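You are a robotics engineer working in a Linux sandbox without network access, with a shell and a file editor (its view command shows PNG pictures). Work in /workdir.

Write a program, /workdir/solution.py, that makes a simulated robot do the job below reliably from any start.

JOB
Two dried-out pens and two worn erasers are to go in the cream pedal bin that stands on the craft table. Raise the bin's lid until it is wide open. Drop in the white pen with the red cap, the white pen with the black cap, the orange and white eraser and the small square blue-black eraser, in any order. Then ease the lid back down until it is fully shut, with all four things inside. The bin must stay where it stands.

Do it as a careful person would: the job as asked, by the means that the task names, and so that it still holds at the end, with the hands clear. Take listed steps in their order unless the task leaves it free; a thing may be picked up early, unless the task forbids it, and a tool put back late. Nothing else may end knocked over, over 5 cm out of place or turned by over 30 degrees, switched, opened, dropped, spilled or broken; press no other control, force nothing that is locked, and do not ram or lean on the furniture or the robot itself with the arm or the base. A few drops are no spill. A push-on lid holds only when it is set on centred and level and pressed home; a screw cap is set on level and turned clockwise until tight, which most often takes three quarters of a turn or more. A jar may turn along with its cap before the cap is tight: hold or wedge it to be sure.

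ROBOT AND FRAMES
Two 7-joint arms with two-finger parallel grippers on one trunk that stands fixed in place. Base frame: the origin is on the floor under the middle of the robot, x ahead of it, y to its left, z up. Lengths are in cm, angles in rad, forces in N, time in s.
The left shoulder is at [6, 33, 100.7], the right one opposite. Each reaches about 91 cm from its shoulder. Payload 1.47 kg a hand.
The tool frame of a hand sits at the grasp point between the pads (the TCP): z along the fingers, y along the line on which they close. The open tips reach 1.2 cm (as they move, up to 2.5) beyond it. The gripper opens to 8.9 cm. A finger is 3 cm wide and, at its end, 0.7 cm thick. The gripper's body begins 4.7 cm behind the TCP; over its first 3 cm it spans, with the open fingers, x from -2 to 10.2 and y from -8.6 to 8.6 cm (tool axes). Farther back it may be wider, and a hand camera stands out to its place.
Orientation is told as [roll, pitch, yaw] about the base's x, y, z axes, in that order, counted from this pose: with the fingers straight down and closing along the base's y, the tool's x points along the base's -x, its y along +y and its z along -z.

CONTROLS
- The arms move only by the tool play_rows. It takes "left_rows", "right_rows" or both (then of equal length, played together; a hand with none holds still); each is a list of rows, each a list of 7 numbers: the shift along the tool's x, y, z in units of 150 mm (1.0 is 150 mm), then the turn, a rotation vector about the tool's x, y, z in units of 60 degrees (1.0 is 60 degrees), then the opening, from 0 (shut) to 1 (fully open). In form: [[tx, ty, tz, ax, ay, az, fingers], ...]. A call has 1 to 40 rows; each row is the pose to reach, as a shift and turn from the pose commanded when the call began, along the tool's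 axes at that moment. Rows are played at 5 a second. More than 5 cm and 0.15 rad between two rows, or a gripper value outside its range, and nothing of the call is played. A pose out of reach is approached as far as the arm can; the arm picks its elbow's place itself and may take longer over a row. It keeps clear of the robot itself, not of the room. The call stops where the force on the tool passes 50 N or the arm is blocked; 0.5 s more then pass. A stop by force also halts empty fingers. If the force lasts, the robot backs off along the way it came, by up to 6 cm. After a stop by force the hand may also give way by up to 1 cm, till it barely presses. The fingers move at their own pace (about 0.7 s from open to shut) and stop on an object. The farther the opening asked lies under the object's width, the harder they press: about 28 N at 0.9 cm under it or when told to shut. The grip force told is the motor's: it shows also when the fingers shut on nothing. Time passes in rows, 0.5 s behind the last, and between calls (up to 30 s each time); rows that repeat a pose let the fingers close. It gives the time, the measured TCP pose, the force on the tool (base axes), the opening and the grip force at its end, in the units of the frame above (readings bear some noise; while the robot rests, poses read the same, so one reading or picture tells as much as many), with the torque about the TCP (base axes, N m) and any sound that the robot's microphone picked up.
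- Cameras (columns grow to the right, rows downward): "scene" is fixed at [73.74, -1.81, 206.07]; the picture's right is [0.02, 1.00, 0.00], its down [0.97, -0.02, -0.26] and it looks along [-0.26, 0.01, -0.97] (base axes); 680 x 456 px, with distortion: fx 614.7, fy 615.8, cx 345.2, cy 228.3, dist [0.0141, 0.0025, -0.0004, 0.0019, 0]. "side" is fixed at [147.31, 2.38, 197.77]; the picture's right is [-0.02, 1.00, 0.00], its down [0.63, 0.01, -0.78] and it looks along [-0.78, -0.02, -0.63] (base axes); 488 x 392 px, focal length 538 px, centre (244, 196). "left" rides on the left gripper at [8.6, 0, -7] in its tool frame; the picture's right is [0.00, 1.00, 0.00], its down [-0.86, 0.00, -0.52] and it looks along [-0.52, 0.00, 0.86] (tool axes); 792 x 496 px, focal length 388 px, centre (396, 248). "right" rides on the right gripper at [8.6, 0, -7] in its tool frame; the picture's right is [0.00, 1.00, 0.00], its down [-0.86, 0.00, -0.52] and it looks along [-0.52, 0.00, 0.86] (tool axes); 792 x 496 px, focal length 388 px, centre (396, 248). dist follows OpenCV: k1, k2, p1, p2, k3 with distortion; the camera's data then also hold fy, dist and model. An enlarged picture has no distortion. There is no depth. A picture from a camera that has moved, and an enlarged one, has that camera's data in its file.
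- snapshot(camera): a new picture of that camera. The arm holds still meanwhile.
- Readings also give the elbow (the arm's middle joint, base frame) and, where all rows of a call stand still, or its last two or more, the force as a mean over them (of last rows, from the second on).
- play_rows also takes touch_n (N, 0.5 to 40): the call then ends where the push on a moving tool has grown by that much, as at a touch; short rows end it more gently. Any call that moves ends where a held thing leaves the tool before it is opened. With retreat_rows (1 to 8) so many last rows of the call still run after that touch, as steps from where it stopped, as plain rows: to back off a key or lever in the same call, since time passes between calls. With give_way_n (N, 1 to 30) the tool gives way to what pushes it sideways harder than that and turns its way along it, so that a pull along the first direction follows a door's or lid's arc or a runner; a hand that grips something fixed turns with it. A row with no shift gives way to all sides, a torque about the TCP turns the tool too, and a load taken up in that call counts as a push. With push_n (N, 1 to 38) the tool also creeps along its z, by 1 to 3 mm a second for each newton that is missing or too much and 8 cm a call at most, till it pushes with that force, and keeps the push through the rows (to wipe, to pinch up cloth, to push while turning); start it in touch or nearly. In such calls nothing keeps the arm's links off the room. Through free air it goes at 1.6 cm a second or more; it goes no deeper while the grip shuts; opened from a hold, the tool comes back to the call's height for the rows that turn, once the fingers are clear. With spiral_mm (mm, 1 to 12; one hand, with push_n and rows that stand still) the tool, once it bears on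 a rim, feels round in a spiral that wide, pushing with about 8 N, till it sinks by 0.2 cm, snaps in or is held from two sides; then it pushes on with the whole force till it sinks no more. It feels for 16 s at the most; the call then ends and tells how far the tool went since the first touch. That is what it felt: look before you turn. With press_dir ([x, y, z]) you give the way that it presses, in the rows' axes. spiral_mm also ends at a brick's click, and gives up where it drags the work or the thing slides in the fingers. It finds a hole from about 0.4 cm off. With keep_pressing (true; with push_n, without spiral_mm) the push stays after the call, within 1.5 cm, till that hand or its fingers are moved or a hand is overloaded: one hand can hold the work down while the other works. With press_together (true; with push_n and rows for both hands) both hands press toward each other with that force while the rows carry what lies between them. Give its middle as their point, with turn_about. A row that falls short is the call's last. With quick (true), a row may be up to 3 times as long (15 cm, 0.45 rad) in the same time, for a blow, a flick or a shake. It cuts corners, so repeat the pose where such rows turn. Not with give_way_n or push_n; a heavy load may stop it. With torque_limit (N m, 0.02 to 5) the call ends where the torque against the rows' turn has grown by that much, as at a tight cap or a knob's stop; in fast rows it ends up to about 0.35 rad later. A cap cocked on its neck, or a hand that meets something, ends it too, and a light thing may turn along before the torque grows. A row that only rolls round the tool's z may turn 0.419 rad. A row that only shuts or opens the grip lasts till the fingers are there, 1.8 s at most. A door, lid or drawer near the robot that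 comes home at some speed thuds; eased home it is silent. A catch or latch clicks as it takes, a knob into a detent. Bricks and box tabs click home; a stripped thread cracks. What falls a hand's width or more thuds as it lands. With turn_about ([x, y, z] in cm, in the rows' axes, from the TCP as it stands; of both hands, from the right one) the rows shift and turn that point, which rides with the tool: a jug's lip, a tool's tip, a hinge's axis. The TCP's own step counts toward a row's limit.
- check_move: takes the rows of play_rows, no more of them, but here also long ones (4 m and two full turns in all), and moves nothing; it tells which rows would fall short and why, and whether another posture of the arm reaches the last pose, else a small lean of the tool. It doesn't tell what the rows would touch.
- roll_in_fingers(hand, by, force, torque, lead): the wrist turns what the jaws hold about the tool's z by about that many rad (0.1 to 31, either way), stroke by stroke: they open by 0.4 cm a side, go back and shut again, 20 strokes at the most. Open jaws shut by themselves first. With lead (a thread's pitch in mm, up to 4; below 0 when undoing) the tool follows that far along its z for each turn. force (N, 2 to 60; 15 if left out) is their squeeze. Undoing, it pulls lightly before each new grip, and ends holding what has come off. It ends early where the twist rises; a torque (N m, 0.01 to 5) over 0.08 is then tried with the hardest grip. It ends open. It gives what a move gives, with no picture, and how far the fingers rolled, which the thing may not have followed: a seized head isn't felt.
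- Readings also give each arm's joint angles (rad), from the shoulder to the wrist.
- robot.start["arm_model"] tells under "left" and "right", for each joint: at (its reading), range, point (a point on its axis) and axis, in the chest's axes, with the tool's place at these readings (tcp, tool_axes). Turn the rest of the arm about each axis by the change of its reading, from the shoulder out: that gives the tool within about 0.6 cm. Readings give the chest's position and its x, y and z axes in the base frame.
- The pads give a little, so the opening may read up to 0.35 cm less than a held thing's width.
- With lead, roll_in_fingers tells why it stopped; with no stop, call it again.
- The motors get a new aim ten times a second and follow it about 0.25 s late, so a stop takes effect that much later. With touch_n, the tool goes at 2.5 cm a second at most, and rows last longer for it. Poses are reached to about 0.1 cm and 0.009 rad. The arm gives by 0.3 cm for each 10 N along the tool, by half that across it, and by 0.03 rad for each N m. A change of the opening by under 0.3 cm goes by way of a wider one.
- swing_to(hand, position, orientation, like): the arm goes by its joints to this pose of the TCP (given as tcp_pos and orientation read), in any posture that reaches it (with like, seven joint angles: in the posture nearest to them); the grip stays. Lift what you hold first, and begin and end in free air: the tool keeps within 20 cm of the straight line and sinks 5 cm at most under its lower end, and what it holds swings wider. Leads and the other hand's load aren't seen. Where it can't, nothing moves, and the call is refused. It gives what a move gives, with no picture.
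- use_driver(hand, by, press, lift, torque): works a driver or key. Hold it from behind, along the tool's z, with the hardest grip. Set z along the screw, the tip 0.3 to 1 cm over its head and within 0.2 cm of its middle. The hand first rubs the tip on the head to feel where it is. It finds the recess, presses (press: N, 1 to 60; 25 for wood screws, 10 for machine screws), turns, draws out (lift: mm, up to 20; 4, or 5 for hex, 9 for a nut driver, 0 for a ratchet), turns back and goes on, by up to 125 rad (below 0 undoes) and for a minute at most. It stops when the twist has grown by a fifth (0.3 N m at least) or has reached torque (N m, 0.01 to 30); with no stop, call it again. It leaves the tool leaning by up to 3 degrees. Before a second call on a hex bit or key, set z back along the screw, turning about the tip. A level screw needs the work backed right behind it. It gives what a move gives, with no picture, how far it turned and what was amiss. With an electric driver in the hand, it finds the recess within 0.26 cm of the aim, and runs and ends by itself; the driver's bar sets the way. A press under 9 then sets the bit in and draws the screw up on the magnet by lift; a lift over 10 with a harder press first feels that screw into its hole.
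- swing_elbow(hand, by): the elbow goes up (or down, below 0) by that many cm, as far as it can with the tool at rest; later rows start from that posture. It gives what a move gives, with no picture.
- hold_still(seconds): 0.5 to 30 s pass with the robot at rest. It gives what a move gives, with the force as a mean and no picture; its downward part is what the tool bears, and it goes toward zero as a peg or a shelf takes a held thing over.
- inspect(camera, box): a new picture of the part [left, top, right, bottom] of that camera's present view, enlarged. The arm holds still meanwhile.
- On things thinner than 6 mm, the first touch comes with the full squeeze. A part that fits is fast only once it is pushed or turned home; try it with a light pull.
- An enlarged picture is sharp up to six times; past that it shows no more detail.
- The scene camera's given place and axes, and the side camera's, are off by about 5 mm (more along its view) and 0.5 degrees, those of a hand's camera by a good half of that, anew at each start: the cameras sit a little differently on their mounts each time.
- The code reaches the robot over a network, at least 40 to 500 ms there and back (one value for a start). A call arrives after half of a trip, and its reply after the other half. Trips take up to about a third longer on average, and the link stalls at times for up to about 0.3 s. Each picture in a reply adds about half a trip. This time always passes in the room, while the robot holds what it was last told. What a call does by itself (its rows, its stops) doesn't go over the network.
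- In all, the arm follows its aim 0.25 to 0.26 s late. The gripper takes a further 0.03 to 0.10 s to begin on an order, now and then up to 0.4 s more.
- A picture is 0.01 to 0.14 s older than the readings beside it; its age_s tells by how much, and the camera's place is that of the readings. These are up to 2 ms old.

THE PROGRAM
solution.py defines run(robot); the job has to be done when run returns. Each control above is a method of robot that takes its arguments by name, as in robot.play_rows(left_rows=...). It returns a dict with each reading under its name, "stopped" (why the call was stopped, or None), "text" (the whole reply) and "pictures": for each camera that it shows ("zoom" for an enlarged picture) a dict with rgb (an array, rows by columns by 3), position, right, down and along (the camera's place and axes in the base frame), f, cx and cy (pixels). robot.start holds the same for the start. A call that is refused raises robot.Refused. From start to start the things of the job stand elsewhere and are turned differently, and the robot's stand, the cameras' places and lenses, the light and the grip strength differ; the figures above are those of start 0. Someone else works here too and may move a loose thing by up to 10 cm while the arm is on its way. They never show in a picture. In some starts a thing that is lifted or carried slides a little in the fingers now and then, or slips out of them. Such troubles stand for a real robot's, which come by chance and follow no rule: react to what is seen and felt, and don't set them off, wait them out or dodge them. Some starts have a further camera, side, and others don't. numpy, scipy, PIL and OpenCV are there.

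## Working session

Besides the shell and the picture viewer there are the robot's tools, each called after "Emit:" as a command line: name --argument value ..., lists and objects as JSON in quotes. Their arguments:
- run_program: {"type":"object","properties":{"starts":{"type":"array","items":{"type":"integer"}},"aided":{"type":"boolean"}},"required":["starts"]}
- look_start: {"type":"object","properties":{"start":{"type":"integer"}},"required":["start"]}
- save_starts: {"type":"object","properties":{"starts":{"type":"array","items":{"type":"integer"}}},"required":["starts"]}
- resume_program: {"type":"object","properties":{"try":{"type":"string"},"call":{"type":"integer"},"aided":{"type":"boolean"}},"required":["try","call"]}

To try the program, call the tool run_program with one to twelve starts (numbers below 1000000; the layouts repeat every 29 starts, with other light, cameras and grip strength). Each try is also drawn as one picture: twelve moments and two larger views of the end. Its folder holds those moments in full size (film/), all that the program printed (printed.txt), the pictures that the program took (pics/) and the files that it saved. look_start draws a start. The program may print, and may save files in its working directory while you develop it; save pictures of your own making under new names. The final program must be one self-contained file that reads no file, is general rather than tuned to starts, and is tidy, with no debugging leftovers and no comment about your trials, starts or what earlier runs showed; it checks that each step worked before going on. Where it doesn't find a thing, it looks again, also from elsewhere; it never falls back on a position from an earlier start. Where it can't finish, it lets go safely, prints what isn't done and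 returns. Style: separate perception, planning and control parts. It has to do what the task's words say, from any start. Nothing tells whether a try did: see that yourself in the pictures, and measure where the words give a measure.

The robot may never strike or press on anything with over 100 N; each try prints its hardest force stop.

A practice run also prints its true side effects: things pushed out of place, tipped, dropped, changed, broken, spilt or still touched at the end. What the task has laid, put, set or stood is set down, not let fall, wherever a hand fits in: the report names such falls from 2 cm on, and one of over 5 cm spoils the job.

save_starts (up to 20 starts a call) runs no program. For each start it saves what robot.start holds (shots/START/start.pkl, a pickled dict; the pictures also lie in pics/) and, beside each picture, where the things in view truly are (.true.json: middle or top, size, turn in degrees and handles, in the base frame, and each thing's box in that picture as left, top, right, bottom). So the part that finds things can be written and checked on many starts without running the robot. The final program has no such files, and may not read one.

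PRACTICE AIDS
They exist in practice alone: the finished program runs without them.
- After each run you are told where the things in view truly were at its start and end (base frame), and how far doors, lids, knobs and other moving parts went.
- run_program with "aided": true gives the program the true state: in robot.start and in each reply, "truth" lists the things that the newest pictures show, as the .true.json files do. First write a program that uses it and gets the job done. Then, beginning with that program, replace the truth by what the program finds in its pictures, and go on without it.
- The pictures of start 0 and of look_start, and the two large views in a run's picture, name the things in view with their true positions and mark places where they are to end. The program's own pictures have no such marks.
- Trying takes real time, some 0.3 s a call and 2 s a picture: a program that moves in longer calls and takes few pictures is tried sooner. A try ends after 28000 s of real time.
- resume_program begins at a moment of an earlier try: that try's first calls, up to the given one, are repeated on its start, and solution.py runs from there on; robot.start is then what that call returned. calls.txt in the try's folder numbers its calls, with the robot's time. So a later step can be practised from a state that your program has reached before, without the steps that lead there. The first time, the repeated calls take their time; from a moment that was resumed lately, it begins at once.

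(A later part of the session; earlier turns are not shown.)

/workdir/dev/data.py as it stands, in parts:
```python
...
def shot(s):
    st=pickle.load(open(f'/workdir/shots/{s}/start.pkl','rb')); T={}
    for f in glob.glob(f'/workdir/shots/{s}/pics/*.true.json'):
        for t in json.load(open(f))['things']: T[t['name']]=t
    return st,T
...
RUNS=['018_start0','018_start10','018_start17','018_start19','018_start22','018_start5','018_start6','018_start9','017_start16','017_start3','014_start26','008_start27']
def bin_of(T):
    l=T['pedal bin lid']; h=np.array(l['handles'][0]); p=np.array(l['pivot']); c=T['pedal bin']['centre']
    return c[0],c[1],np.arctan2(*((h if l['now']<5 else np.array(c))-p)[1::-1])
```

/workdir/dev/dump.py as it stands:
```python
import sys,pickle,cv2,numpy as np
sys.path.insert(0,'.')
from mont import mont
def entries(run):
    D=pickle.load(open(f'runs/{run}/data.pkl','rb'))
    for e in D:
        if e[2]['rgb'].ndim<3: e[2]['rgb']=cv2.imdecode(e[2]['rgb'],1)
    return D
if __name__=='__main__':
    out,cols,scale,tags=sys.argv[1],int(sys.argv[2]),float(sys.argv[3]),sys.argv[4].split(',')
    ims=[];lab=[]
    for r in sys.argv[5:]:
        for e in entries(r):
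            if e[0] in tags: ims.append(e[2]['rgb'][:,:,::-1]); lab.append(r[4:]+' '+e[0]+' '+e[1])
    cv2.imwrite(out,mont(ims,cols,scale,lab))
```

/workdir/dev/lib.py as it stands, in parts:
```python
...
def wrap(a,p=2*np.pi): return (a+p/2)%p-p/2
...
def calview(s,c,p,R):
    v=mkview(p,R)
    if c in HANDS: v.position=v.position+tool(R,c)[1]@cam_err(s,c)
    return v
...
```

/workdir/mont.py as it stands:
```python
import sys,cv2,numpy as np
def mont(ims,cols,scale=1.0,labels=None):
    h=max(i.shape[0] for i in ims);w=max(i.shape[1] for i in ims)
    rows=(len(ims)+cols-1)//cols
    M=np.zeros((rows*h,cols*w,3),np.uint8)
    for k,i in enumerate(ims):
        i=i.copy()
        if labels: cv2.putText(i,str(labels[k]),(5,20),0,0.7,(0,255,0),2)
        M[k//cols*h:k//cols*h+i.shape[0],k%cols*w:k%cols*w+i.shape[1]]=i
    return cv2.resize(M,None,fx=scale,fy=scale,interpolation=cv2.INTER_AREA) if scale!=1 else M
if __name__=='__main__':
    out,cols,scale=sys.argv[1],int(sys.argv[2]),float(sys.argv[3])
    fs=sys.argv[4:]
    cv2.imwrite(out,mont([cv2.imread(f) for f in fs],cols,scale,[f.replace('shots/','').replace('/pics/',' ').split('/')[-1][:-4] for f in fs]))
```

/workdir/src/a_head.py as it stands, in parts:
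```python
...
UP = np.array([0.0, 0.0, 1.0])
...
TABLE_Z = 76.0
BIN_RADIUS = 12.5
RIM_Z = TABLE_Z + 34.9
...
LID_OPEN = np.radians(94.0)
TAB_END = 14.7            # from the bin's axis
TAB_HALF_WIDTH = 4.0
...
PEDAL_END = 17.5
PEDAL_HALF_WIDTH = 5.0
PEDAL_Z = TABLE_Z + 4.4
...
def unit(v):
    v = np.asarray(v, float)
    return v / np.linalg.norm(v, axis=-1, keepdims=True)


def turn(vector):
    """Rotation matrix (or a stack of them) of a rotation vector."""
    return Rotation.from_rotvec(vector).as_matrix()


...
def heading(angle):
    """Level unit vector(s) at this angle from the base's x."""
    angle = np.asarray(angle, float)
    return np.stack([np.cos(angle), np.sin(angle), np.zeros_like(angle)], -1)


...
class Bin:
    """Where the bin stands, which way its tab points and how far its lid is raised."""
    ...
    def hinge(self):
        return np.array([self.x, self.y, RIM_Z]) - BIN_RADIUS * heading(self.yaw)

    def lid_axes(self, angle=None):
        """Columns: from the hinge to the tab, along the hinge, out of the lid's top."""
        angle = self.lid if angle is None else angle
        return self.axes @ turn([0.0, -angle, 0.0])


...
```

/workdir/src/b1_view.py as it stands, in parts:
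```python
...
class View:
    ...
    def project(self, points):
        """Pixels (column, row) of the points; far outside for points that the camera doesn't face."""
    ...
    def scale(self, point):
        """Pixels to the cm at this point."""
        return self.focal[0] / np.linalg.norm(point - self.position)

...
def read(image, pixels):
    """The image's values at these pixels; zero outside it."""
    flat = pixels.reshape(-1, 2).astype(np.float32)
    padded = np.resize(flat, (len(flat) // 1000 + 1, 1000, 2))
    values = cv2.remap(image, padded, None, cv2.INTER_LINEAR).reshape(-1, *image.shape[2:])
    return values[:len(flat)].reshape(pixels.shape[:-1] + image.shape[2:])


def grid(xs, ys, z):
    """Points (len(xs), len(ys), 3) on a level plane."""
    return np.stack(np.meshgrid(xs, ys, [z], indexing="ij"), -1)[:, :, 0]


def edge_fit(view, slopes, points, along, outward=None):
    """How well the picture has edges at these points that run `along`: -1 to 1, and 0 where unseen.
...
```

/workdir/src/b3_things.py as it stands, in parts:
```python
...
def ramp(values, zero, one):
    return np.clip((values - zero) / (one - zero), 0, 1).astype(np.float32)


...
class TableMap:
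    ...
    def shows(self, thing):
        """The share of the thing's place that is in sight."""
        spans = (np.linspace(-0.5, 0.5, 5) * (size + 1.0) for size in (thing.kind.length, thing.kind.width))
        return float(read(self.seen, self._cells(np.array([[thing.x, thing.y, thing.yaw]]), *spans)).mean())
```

View /workdir/view/m_a.png

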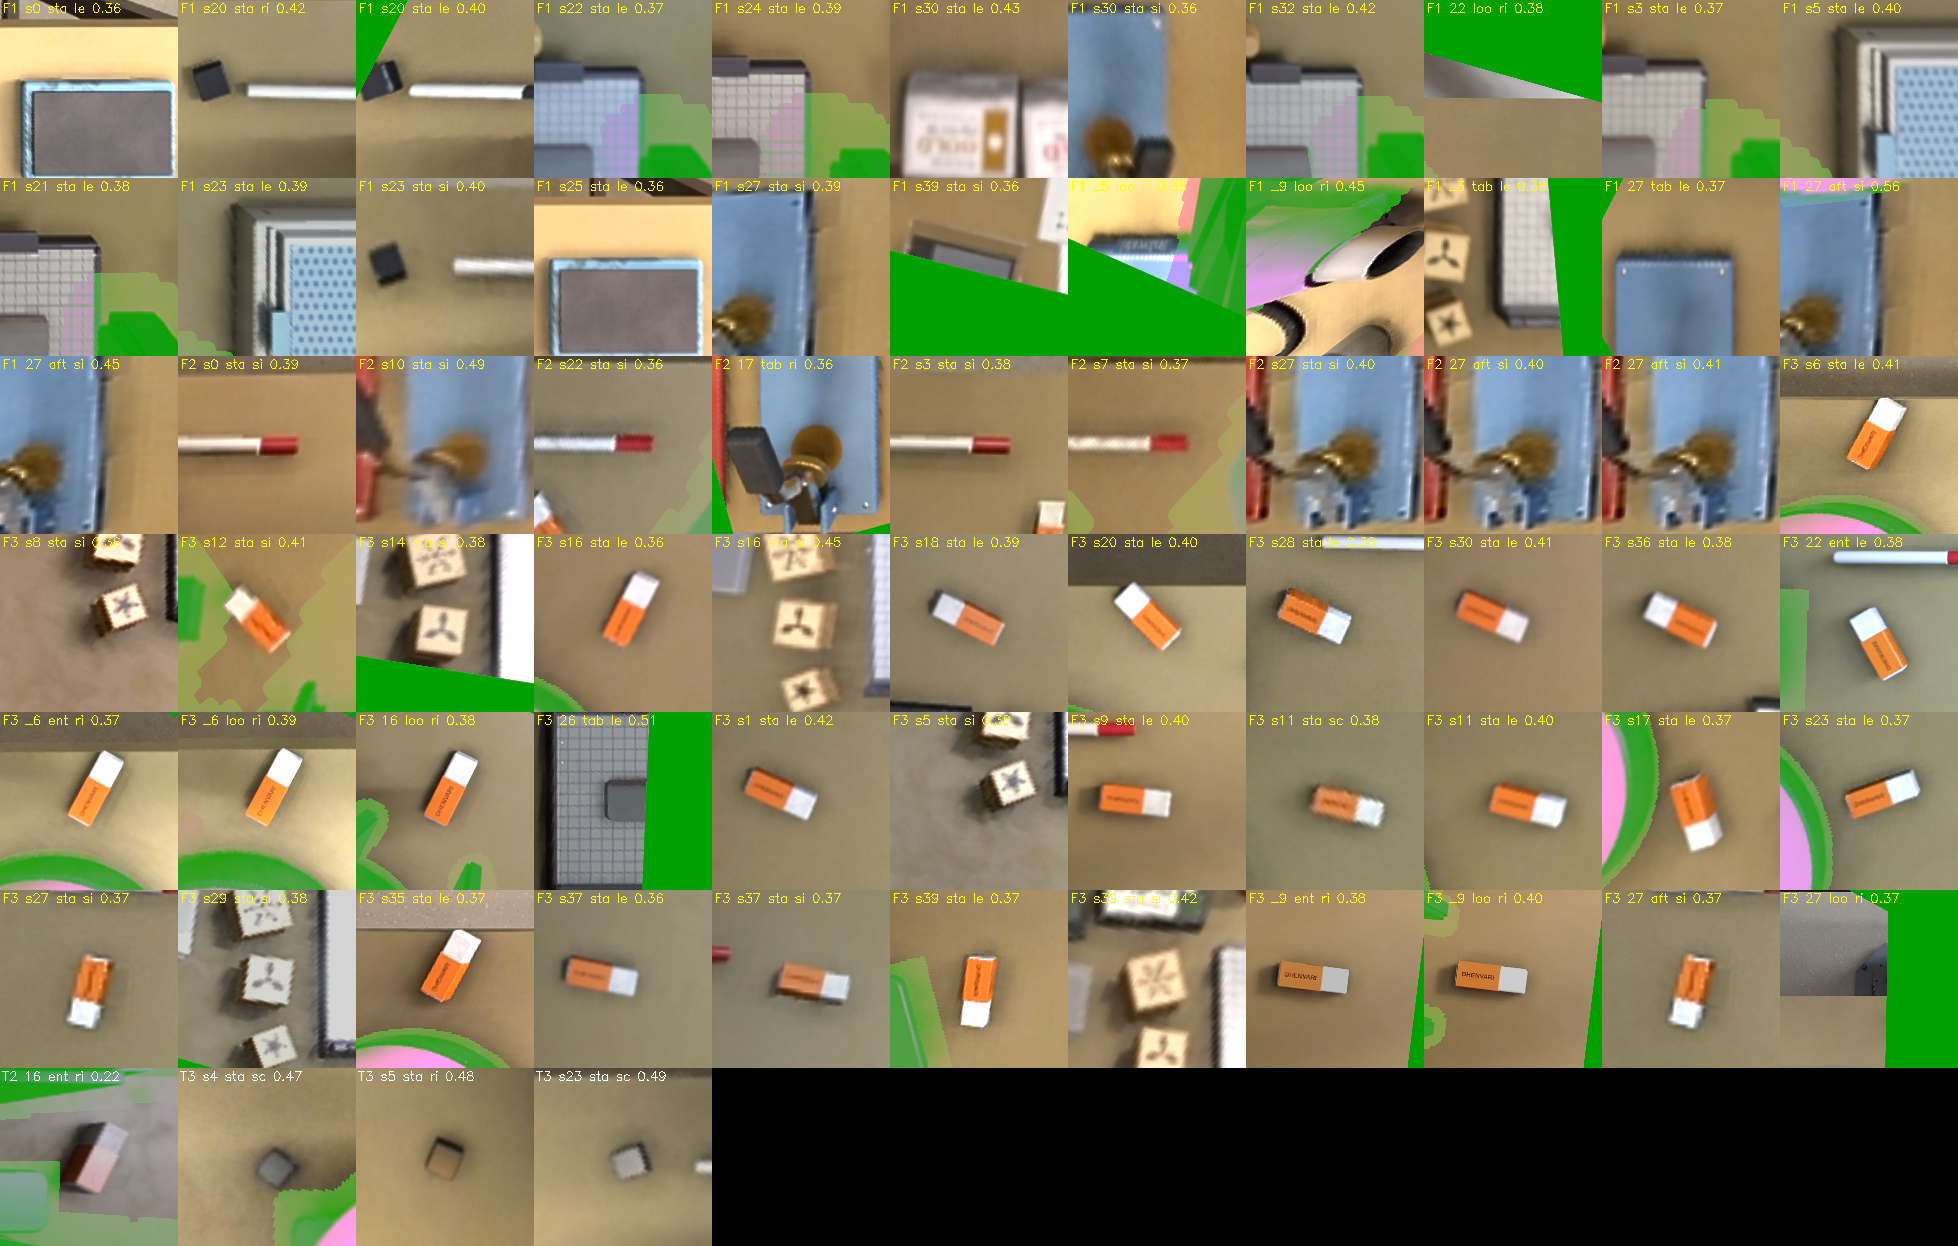

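```bash
cd /workdir && cat > src/b2_bin.py <<'EOF'


# ---- The bin ---------------------------------------------------------------------------
# It is found by its edges: the lid's outline, the dark bands at its rim and foot, and the dark
# tab, pedal and hinge plate, which tell how it is turned.

ROUND = heading(np.linspace(0, 2 * np.pi, 48, endpoint=False))
# Radius and height over the hinge.
LID_PROFILE = np.array([(12.5, -0.3), (12.5, 0.7), (11.0, 2.2), (6.0, 3.7), (0.0, 4.2)])
# Radius, height, and whether the light side is above or below.
BAND_EDGES = ((12.35, TABLE_Z, -1), (12.3, TABLE_Z + 3.0, 1), (12.4, RIM_Z - 1.4, -1), (12.45, RIM_Z - 0.4, 1))
# Root, tip and half width, from the hinge.
TAB_PLATE = ((24.5, 0.0, 0.25), (27.05, 0.0, 0.25), 3.75)
PEDAL_PLATE = ((25.0, 0.0, PEDAL_Z - RIM_Z), (30.2, 0.0, PEDAL_Z - RIM_Z), PEDAL_HALF_WIDTH)
HINGE_PLATE = ((0.0, 0.0, 1.2), (-0.2, 0.0, -3.3), 3.3)
YAWS = np.radians(np.arange(0.0, 360.0, 0.5))


def seen_edge_fit(view, slopes, points, along, outward=None):
    return edge_fit(view, slopes, points, along, outward) * read(view.open, view.project(points))


def round_edges_fit(view, slopes, places, shut):
    """For each place (N, 3) of the bin's axis: how well its round edges fit the picture."""
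    edges = []
    for radius, height, light_side in BAND_EDGES if shut else BAND_EDGES[:3]:
        points = places[:, None] + radius * ROUND + height * UP
        edges.append((points, (unit(view.position - points) * ROUND).sum(-1) > 0.15, light_side * UP))
    for before, (radius, height), after in zip(LID_PROFILE, LID_PROFILE[1:], LID_PROFILE[2:]) if shut else ():
        points = places[:, None] + radius * ROUND + (RIM_Z + height) * UP
        facing = [((view.position - points) * (rise * ROUND - spread * UP)).sum(-1) > 0
                  for spread, rise in ((radius, height) - before, after - (radius, height))]
        edges.append((points, facing[0] != facing[1], None))
    if not shut:
        mouth = places[:, None] + 12.4 * ROUND + (RIM_Z - 0.4) * UP
        edges.append((mouth, (unit(view.position - mouth) * ROUND).sum(-1) < 0.15, None))
    total = np.zeros(len(places))
    for points, shown, outward in edges:
        place, azimuth = np.nonzero(shown)
        if len(place):
            fit = seen_edge_fit(view, slopes, points[shown], np.cross(UP, ROUND)[azimuth], outward)
            total += np.bincount(place, fit, len(places))
    return total / len(ROUND)


def behind_bin(view, bin_, points):
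    """Whether the bin's body hides the points."""
    start, way = (points - bin_.foot)[..., :2], (view.position - points)[..., :2]
    last = np.clip((RIM_Z + 1.0 - points[..., 2]) / np.maximum(view.position[2] - points[..., 2], 1e-3), 0, 1)
    share = np.clip(-(start * way).sum(-1) / (way ** 2).sum(-1), 0, last)
    return np.linalg.norm(start + share[..., None] * way, axis=-1) < BIN_RADIUS - 0.1


def hinged_frames(bin_, yaws, lids):
    """Origins (N, 1, 3) and axes as rows (N, 3, 3) of frames on the hinge, for these yaws and lid angles."""
    yaws, lids = (np.atleast_1d(angles) for angles in np.broadcast_arrays(yaws, lids))
    origins = np.array([bin_.x, bin_.y, RIM_Z]) - BIN_RADIUS * heading(yaws)
    return origins[:, None], (turn(np.outer(yaws, UP)) @ turn(np.outer(lids, [0, -1, 0]))).transpose(0, 2, 1)


def plate_fit(view, slopes, bin_, plate, frames):
    """For each frame: how well the sides and the end of a dark plate fit the picture."""
    (root, tip, half_width), (origins, axes) = (np.array(part) for part in plate), frames
    reach, across = unit(tip - root), np.array([0.0, 1.0, 0.0])
    outline = [(root + share * (tip - root) + side * half_width * across, reach, side * across)
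               for side, share in product((-1, 1), np.linspace(0.1, 0.8, 5))]
    outline += [(tip + share * half_width * across, across, reach) for share in np.linspace(-0.8, 0.8, 6)]
    points, along, outward = (np.array(part) @ axes for part in zip(*outline))
    points, face = points + origins, (np.cross(reach, across) @ axes)[:, None]
    shown = ~behind_bin(view, bin_, points) & (np.abs((unit(view.position - points) * face).sum(-1)) > 0.15)
    return (seen_edge_fit(view, slopes, points, along, outward) * shown).mean(1)


def lid_fit(view, slopes, bin_, frames):
    """For each frame of the lid: how well its edge and its tab fit the picture."""
    origins, axes = frames
    fits = [seen_edge_fit(view, slopes, origins + (BIN_RADIUS * ROUND + [BIN_RADIUS, 0, height]) @ axes,
                          np.cross(UP, ROUND) @ axes) for height in LID_PROFILE[:2, 1]]
    return np.maximum(*fits).mean(1) + plate_fit(view, slopes, bin_, TAB_PLATE, frames)


def yaw_fit(view, bin_):
    """For each of YAWS: how well the parts that tell the bin's turn fit the picture."""
    slopes, level = view.slopes(1.2), hinged_frames(bin_, YAWS, 0.0)
    if bin_.lid:
        return lid_fit(view, slopes, bin_, hinged_frames(bin_, YAWS, bin_.lid))
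    return sum(plate_fit(view, slopes, bin_, plate, level) for plate in (TAB_PLATE, PEDAL_PLATE, HINGE_PLATE))


def spot_bin(views, lid):
    """Where the bin roughly stands, by a search of the whole table; None if nothing like it shows."""
    places = grid(np.arange(30.0, 95.0), np.arange(-55.0, 56.0), 0.0).reshape(-1, 3)
    middle = np.array([55.0, 0.0, RIM_Z - 15.0])
    fit = sum(round_edges_fit(view, view.slopes(0.45 * view.scale(middle)), places, not lid) for view in views)
    best = places[fit.argmax()]
    rival = fit[np.linalg.norm(places - best, axis=1) > 5.0].max()
    return Bin(best[0], best[1], 0.0, lid) if fit.max() > 1.3 * rival else None


def bin_as_seen(view, bin_):
    """The bin at the place where this picture has it, and how well that fits."""
    place = np.array([bin_.x, bin_.y, 0.0])
    for step, count in ((0.25, 8), (0.06, 5)):
        steps = step * np.arange(-count, count + 1)
        places = place + grid(steps, steps, 0.0).reshape(-1, 3)
        slopes = view.slopes(max(0.8, 0.7 * step * view.scale(bin_.hinge)))
        fit = round_edges_fit(view, slopes, places, not bin_.lid)
        place = places[fit.argmax()]
    return replace(bin_, x=place[0], y=place[1]), fit.max()


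def measure_bin(views, bin_):
    """The bin by all these pictures, the near ones counting most; and by how much its turn beats any other."""
    places, weights, fit = [], [], np.zeros(len(YAWS))
    for view in views:
        seen, quality = bin_as_seen(view, bin_)
        places.append((seen.x, seen.y))
        weights.append(1e-6 + ramp(quality, 0.1, 0.3) / np.linalg.norm(view.position - bin_.foot - 30 * UP) ** 2)
        fit += yaw_fit(view, seen)
    best = YAWS[fit.argmax()]
    offsets = np.angle(np.exp(1j * (YAWS - best)))
    peak = np.maximum(0, fit - 0.8 * fit.max()) * (np.abs(offsets) < 0.15) + 1e-12
    lead = fit.max() - fit[np.abs(offsets) > 0.4].max()
    return Bin(*np.average(places, 0, weights), best + np.average(offsets, weights=peak), bin_.lid), lead


def lid_angle(views, bin_):
    """How far the lid is raised."""
    angles, fit = np.radians(np.arange(0.0, 106.0)), 0.0
    for view in views:
        fits = []
        for lid in (0.0, LID_OPEN):
            seen = bin_as_seen(view, replace(bin_, lid=lid))[0]
            fits.append(lid_fit(view, view.slopes(1.2), seen, hinged_frames(seen, seen.yaw, angles)))
        fit = fit + np.max(fits, 0)
    return angles, fit


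def bin_bodies(bin_):
    """The bin as convex bodies, each given by its corners."""
    wall = bin_.foot + np.vstack([(BIN_RADIUS + 0.3) * ROUND + height * UP for height in (0, RIM_Z - TABLE_Z)])
    pedal = np.array(list(product((BIN_RADIUS - 1, PEDAL_END + 0.4), (-PEDAL_HALF_WIDTH - 0.2, PEDAL_HALF_WIDTH + 0.2),
                                  (1.0, PEDAL_Z - TABLE_Z + 0.2))))
    lid = np.vstack([(radius + 0.4) * ROUND + height * UP for radius, height in LID_PROFILE])
    tab = np.array(list(product((BIN_RADIUS - 1, TAB_END + 0.3), (-TAB_HALF_WIDTH, TAB_HALF_WIDTH), (-0.3, 0.7))))
    on_lid = [bin_.hinge + (part + [BIN_RADIUS, 0, 0]) @ bin_.lid_axes().T for part in (lid, tab)]
    return [wall, bin_.foot + pedal @ bin_.axes.T, *on_lid]
EOF
cd dev; cat > t_b4.py <<'EOF'
from lib import *
for r in RUNS:
    s=int(r.split('start')[1]); st,T=shot(s); V=[calview(s,c,p,st) for c,p in st['pictures'].items()]; x,y,yaw=bin_of(T)
    b=spot_bin(V,0.); b,lead=measure_bin(V,b); o='%s %5.2f %5.2f %4.1f %.2f'%(r[4:],b.x-x,b.y-y,np.degrees(wrap(b.yaw-yaw)),lead)
    V+=[calview(s,e[1],e[2],e[4]) for e in entries(r,['tab'])]; b,lead=measure_bin(V,b); o+=' -> %5.2f %5.2f %4.1f %.2f'%(b.x-x,b.y-y,np.degrees(wrap(b.yaw-yaw)),lead)
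    for e in entries(r,['after','fork']):
        if e[1]=='side': continue
        now=e[3]['pedal bin lid']['now']; A,f=lid_angle([calview(s,e[1],e[2],e[4])],b); k=f.argmax()
        o+=' | %s%d:%d %.2f/%.2f'%(e[0][0],now,np.degrees(A[k]),f.max(),f[np.abs(A-np.radians(now))>.15].max())
    print(o)
EOF
python3 t_b4.py; cd ..; python3 dev/dump.py view/m_a.png 4 0.7 after 018_start0 018_start10 018_start17 018_start19 018_start22 018_start5 018_start6
```

```text
start0  0.29  0.09 -1.4 0.62 -> -0.02  0.03 -0.4 1.50 | f0:0 0.37/0.07 | a94:94 0.71/0.59
start10  0.16  0.08  0.7 1.17 ->  0.17 -0.04  0.5 1.58 | f0:0 0.59/0.22 | a94:95 1.17/0.83 | f94:94 0.50/0.45 | a0:12 0.83/0.83
start17  0.18  0.11  0.3 0.62 ->  0.10  0.14  0.4 1.49 | f0:0 0.30/0.14 | a94:87 0.48/0.47 | f94:97 0.32/0.12 | a0:0 1.08/0.63
start19 -0.06 -0.00 -0.2 0.32 -> -0.22 -0.12 -0.3 1.12 | f0:2 0.34/0.08 | a94:93 0.64/0.52 | f94:3 0.51/0.51 | a0:0 0.74/0.45
start22 -0.11 -0.17  0.7 1.21 ->  0.03 -0.14  0.1 1.80 | f0:0 0.29/0.08 | a94:94 1.12/0.48 | f94:93 0.33/0.30 | a0:0 0.86/0.73
start5  0.21  0.06  0.9 0.48 ->  0.07  0.12  1.3 1.48 | f0:3 0.31/0.23 | a94:94 0.87/0.59 | f94:95 0.42/0.05 | a0:0 0.77/0.47
start6  0.03 -0.05 -0.6 0.81 -> -0.03  0.00 -0.1 1.95 | f0:0 0.18/0.15 | a94:0 0.70/0.70 | f94:92 0.43/0.27 | a0:0 1.08/0.60
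start9 -0.30 -0.03  0.8 0.95 -> -0.11 -0.10 -0.1 1.32 | f0:0 0.22/0.07 | a94:94 1.16/0.53 | f94:95 0.31/0.17 | a0:0 0.89/0.82
start16  0.08 -0.01  0.9 1.12 ->  0.07 -0.03  1.1 1.86 | f0:1 0.55/0.31 | a94:94 0.80/0.55 | f94:102 0.18/0.09 | a0:0 0.76/0.71
start3 -0.29  0.19 -0.5 0.55 -> -0.15  0.02 -0.3 1.37 | f0:0 0.12/0.05 | a94:94 0.74/0.56 | f94:95 0.45/0.15 | a0:1 0.91/0.86
start26  0.06 -0.03 -0.4 1.71 -> -0.17  0.04 -0.1 2.61 | f0:0 0.32/0.07 | a94:94 0.72/0.68 | f94:93 0.31/0.16 | a0:0 1.04/0.80
start27 -0.15  0.10 -0.4 1.58 ->  0.18  0.27 -0.4 2.37 | f0:0 0.71/0.26 | a94:94 1.23/0.66 | f94:94 0.54/0.42 | a0:0 1.08/0.43
```

View /workdir/view/m_a.png

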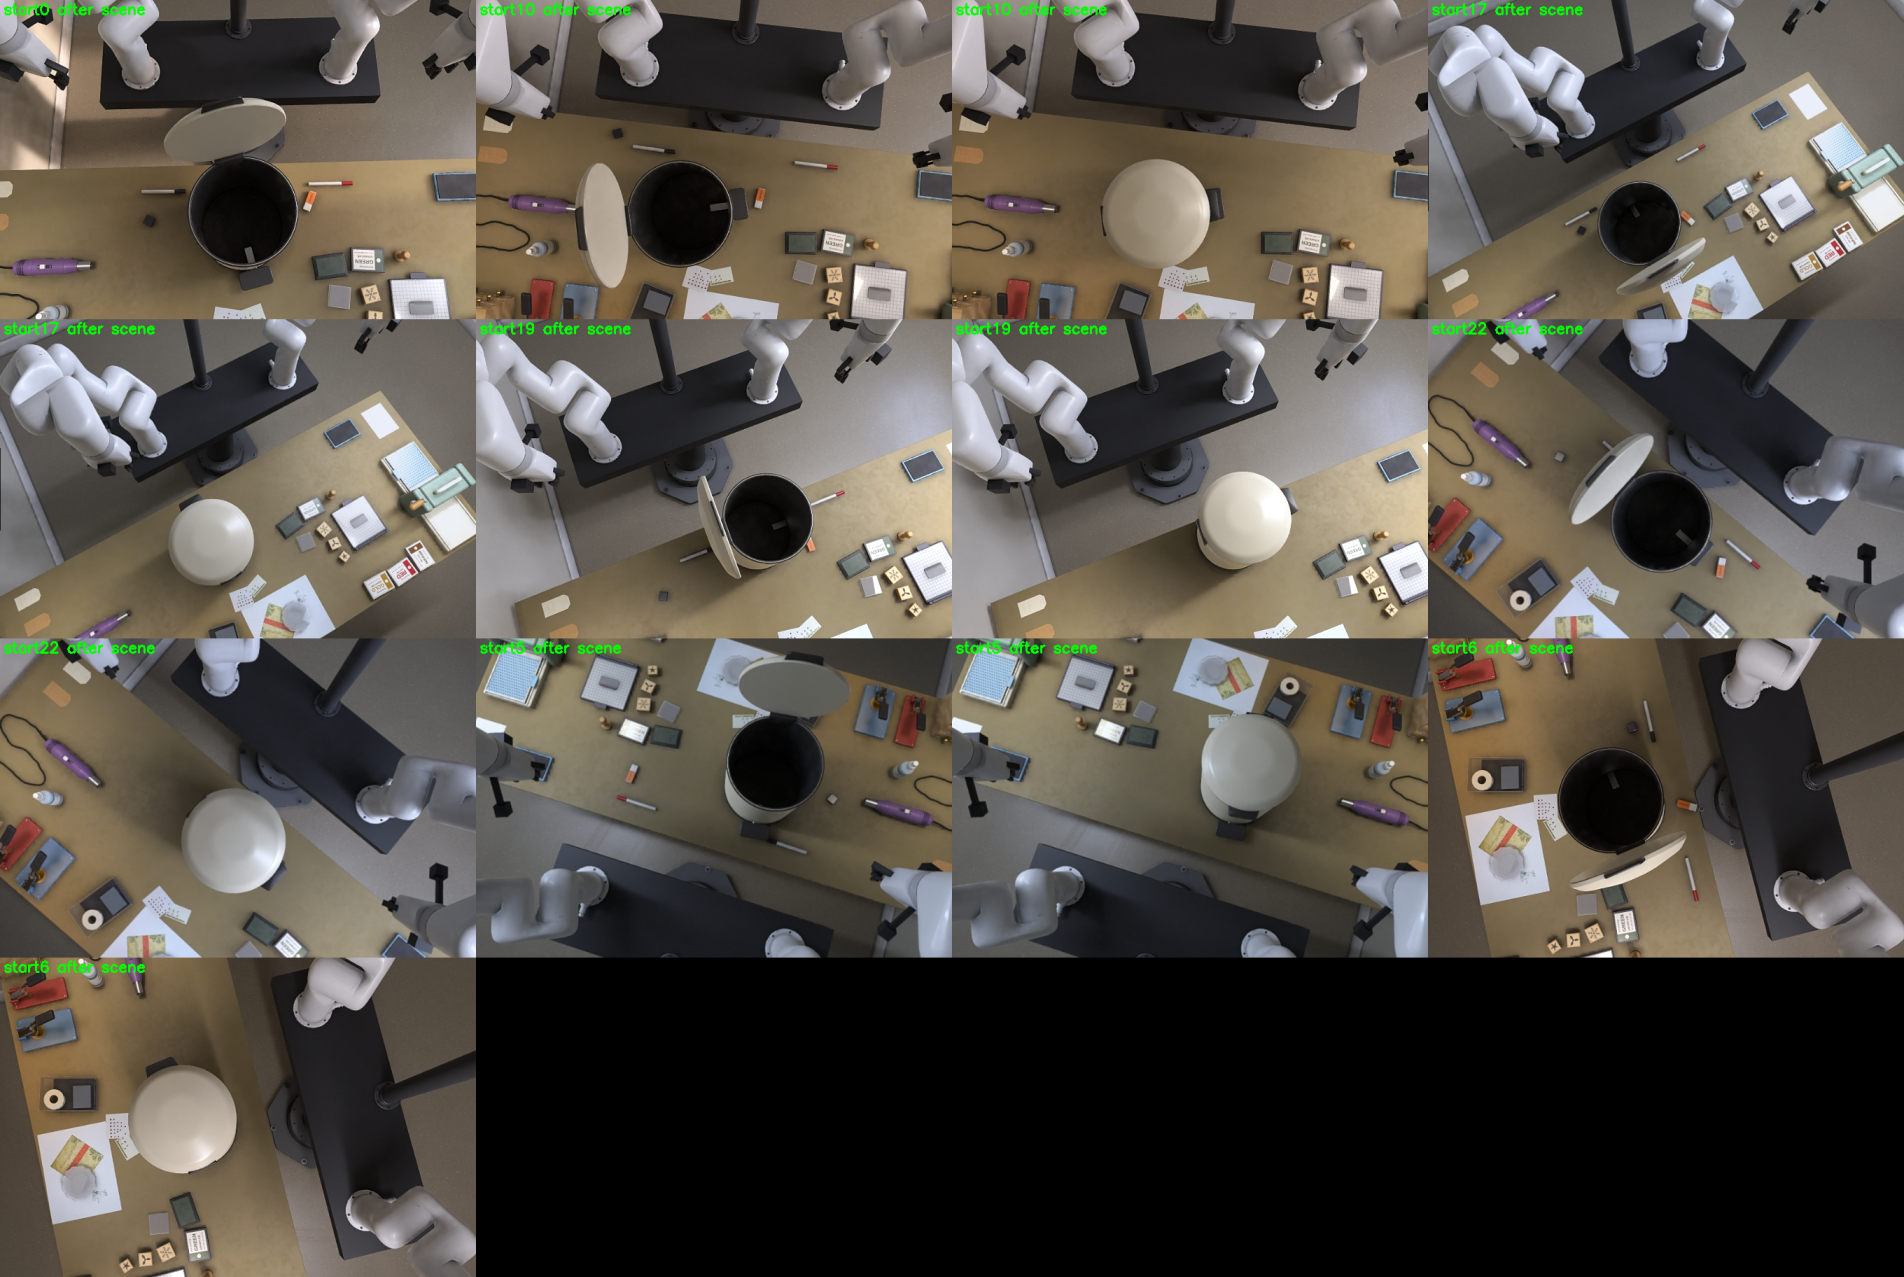

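```bash
cd /workdir; ls runs/018_start19; grep -n -i -E "left the|thud" runs/018_start19/calls.txt | cut -c1-260 | head -8; cut -c1-420 runs/018_start19/printed.txt | head -30
```

```text
calls.txt
data.pkl
film
film.png
pics
printed.txt
solution.py
lid right 1.0 [75. -3.] [73. -2.] [0.7]
ELBOW right [ 1.03  0.62  0.34  0.48 -0.95  1.66  0.45] [ 1.    0.71  0.67  0.36 -1.26  1.75  0.44] [ 1.04  0.64  0.33  0.46 -0.96  1.67  0.44] [0.  0.8]
ELBOW right [ 1.04  0.64  0.33  0.46 -0.96  1.67  0.45] [ 1.    0.71  0.67  0.36 -1.26  1.75  0.44] [ 1.04  0.64  0.33  0.44 -0.96  1.68  0.44] [0.  0.8]
ELBOW right [ 1.06  0.67  0.31  0.4  -0.95  1.68  0.42] [ 1.    0.71  0.67  0.36 -1.26  1.75  0.44] [ 1.06  0.66  0.32  0.4  -0.95  1.68  0.42] [0.1 0.8]
NO path
lid 94.0 [58.3, 7.1, 93.2] 178.0
e red cap left 1.0 0.0 1.3; black cap right 1.4 0.3 2.7; te eraser left 9.3 2.5 0.8; ck eraser right 1.0 0.0 2.7; LOST -27.86, 123.85]
right joints allow a turn about the tool's z of: [4.712, -2.094]
chest position: [-0.03, 0.01, 100.69]
chest axes: [[1.0, 0.0, 0.0002], [0.0, 1.0, -0.0001], [-0.0002, 0.0001, 1.0]]
stopped in row 9 (right hand): the held thing left the tool; the commanded pose is now the measured one
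ck eraser right 0.0 0.0 3.8; LOST ght_grasp_force: 0.1
right_joint angles: [0.4, 0.478, -0.461, 1.463, 0.218, 1.253, -1.169]
right_elbow: [22.96, -28.44, 124.51]
right joints allow a turn about the tool's z of: [4.538, -1.92]
chest position: [-0.01, -0.0, 100.69]
chest axes: [[1.0, 0.0, -0.0001], [0.0, 1.0, 0.0], [0.0001, 0.0, 1.0]]
ck eraser right 0.2 0.0 3.2; lid right 0.9 [81. -4.] [66. -6.] [0.1]
lid -0.0 [58.3, 7.1, 93.2] 178.0
cpu 13 34 26
```

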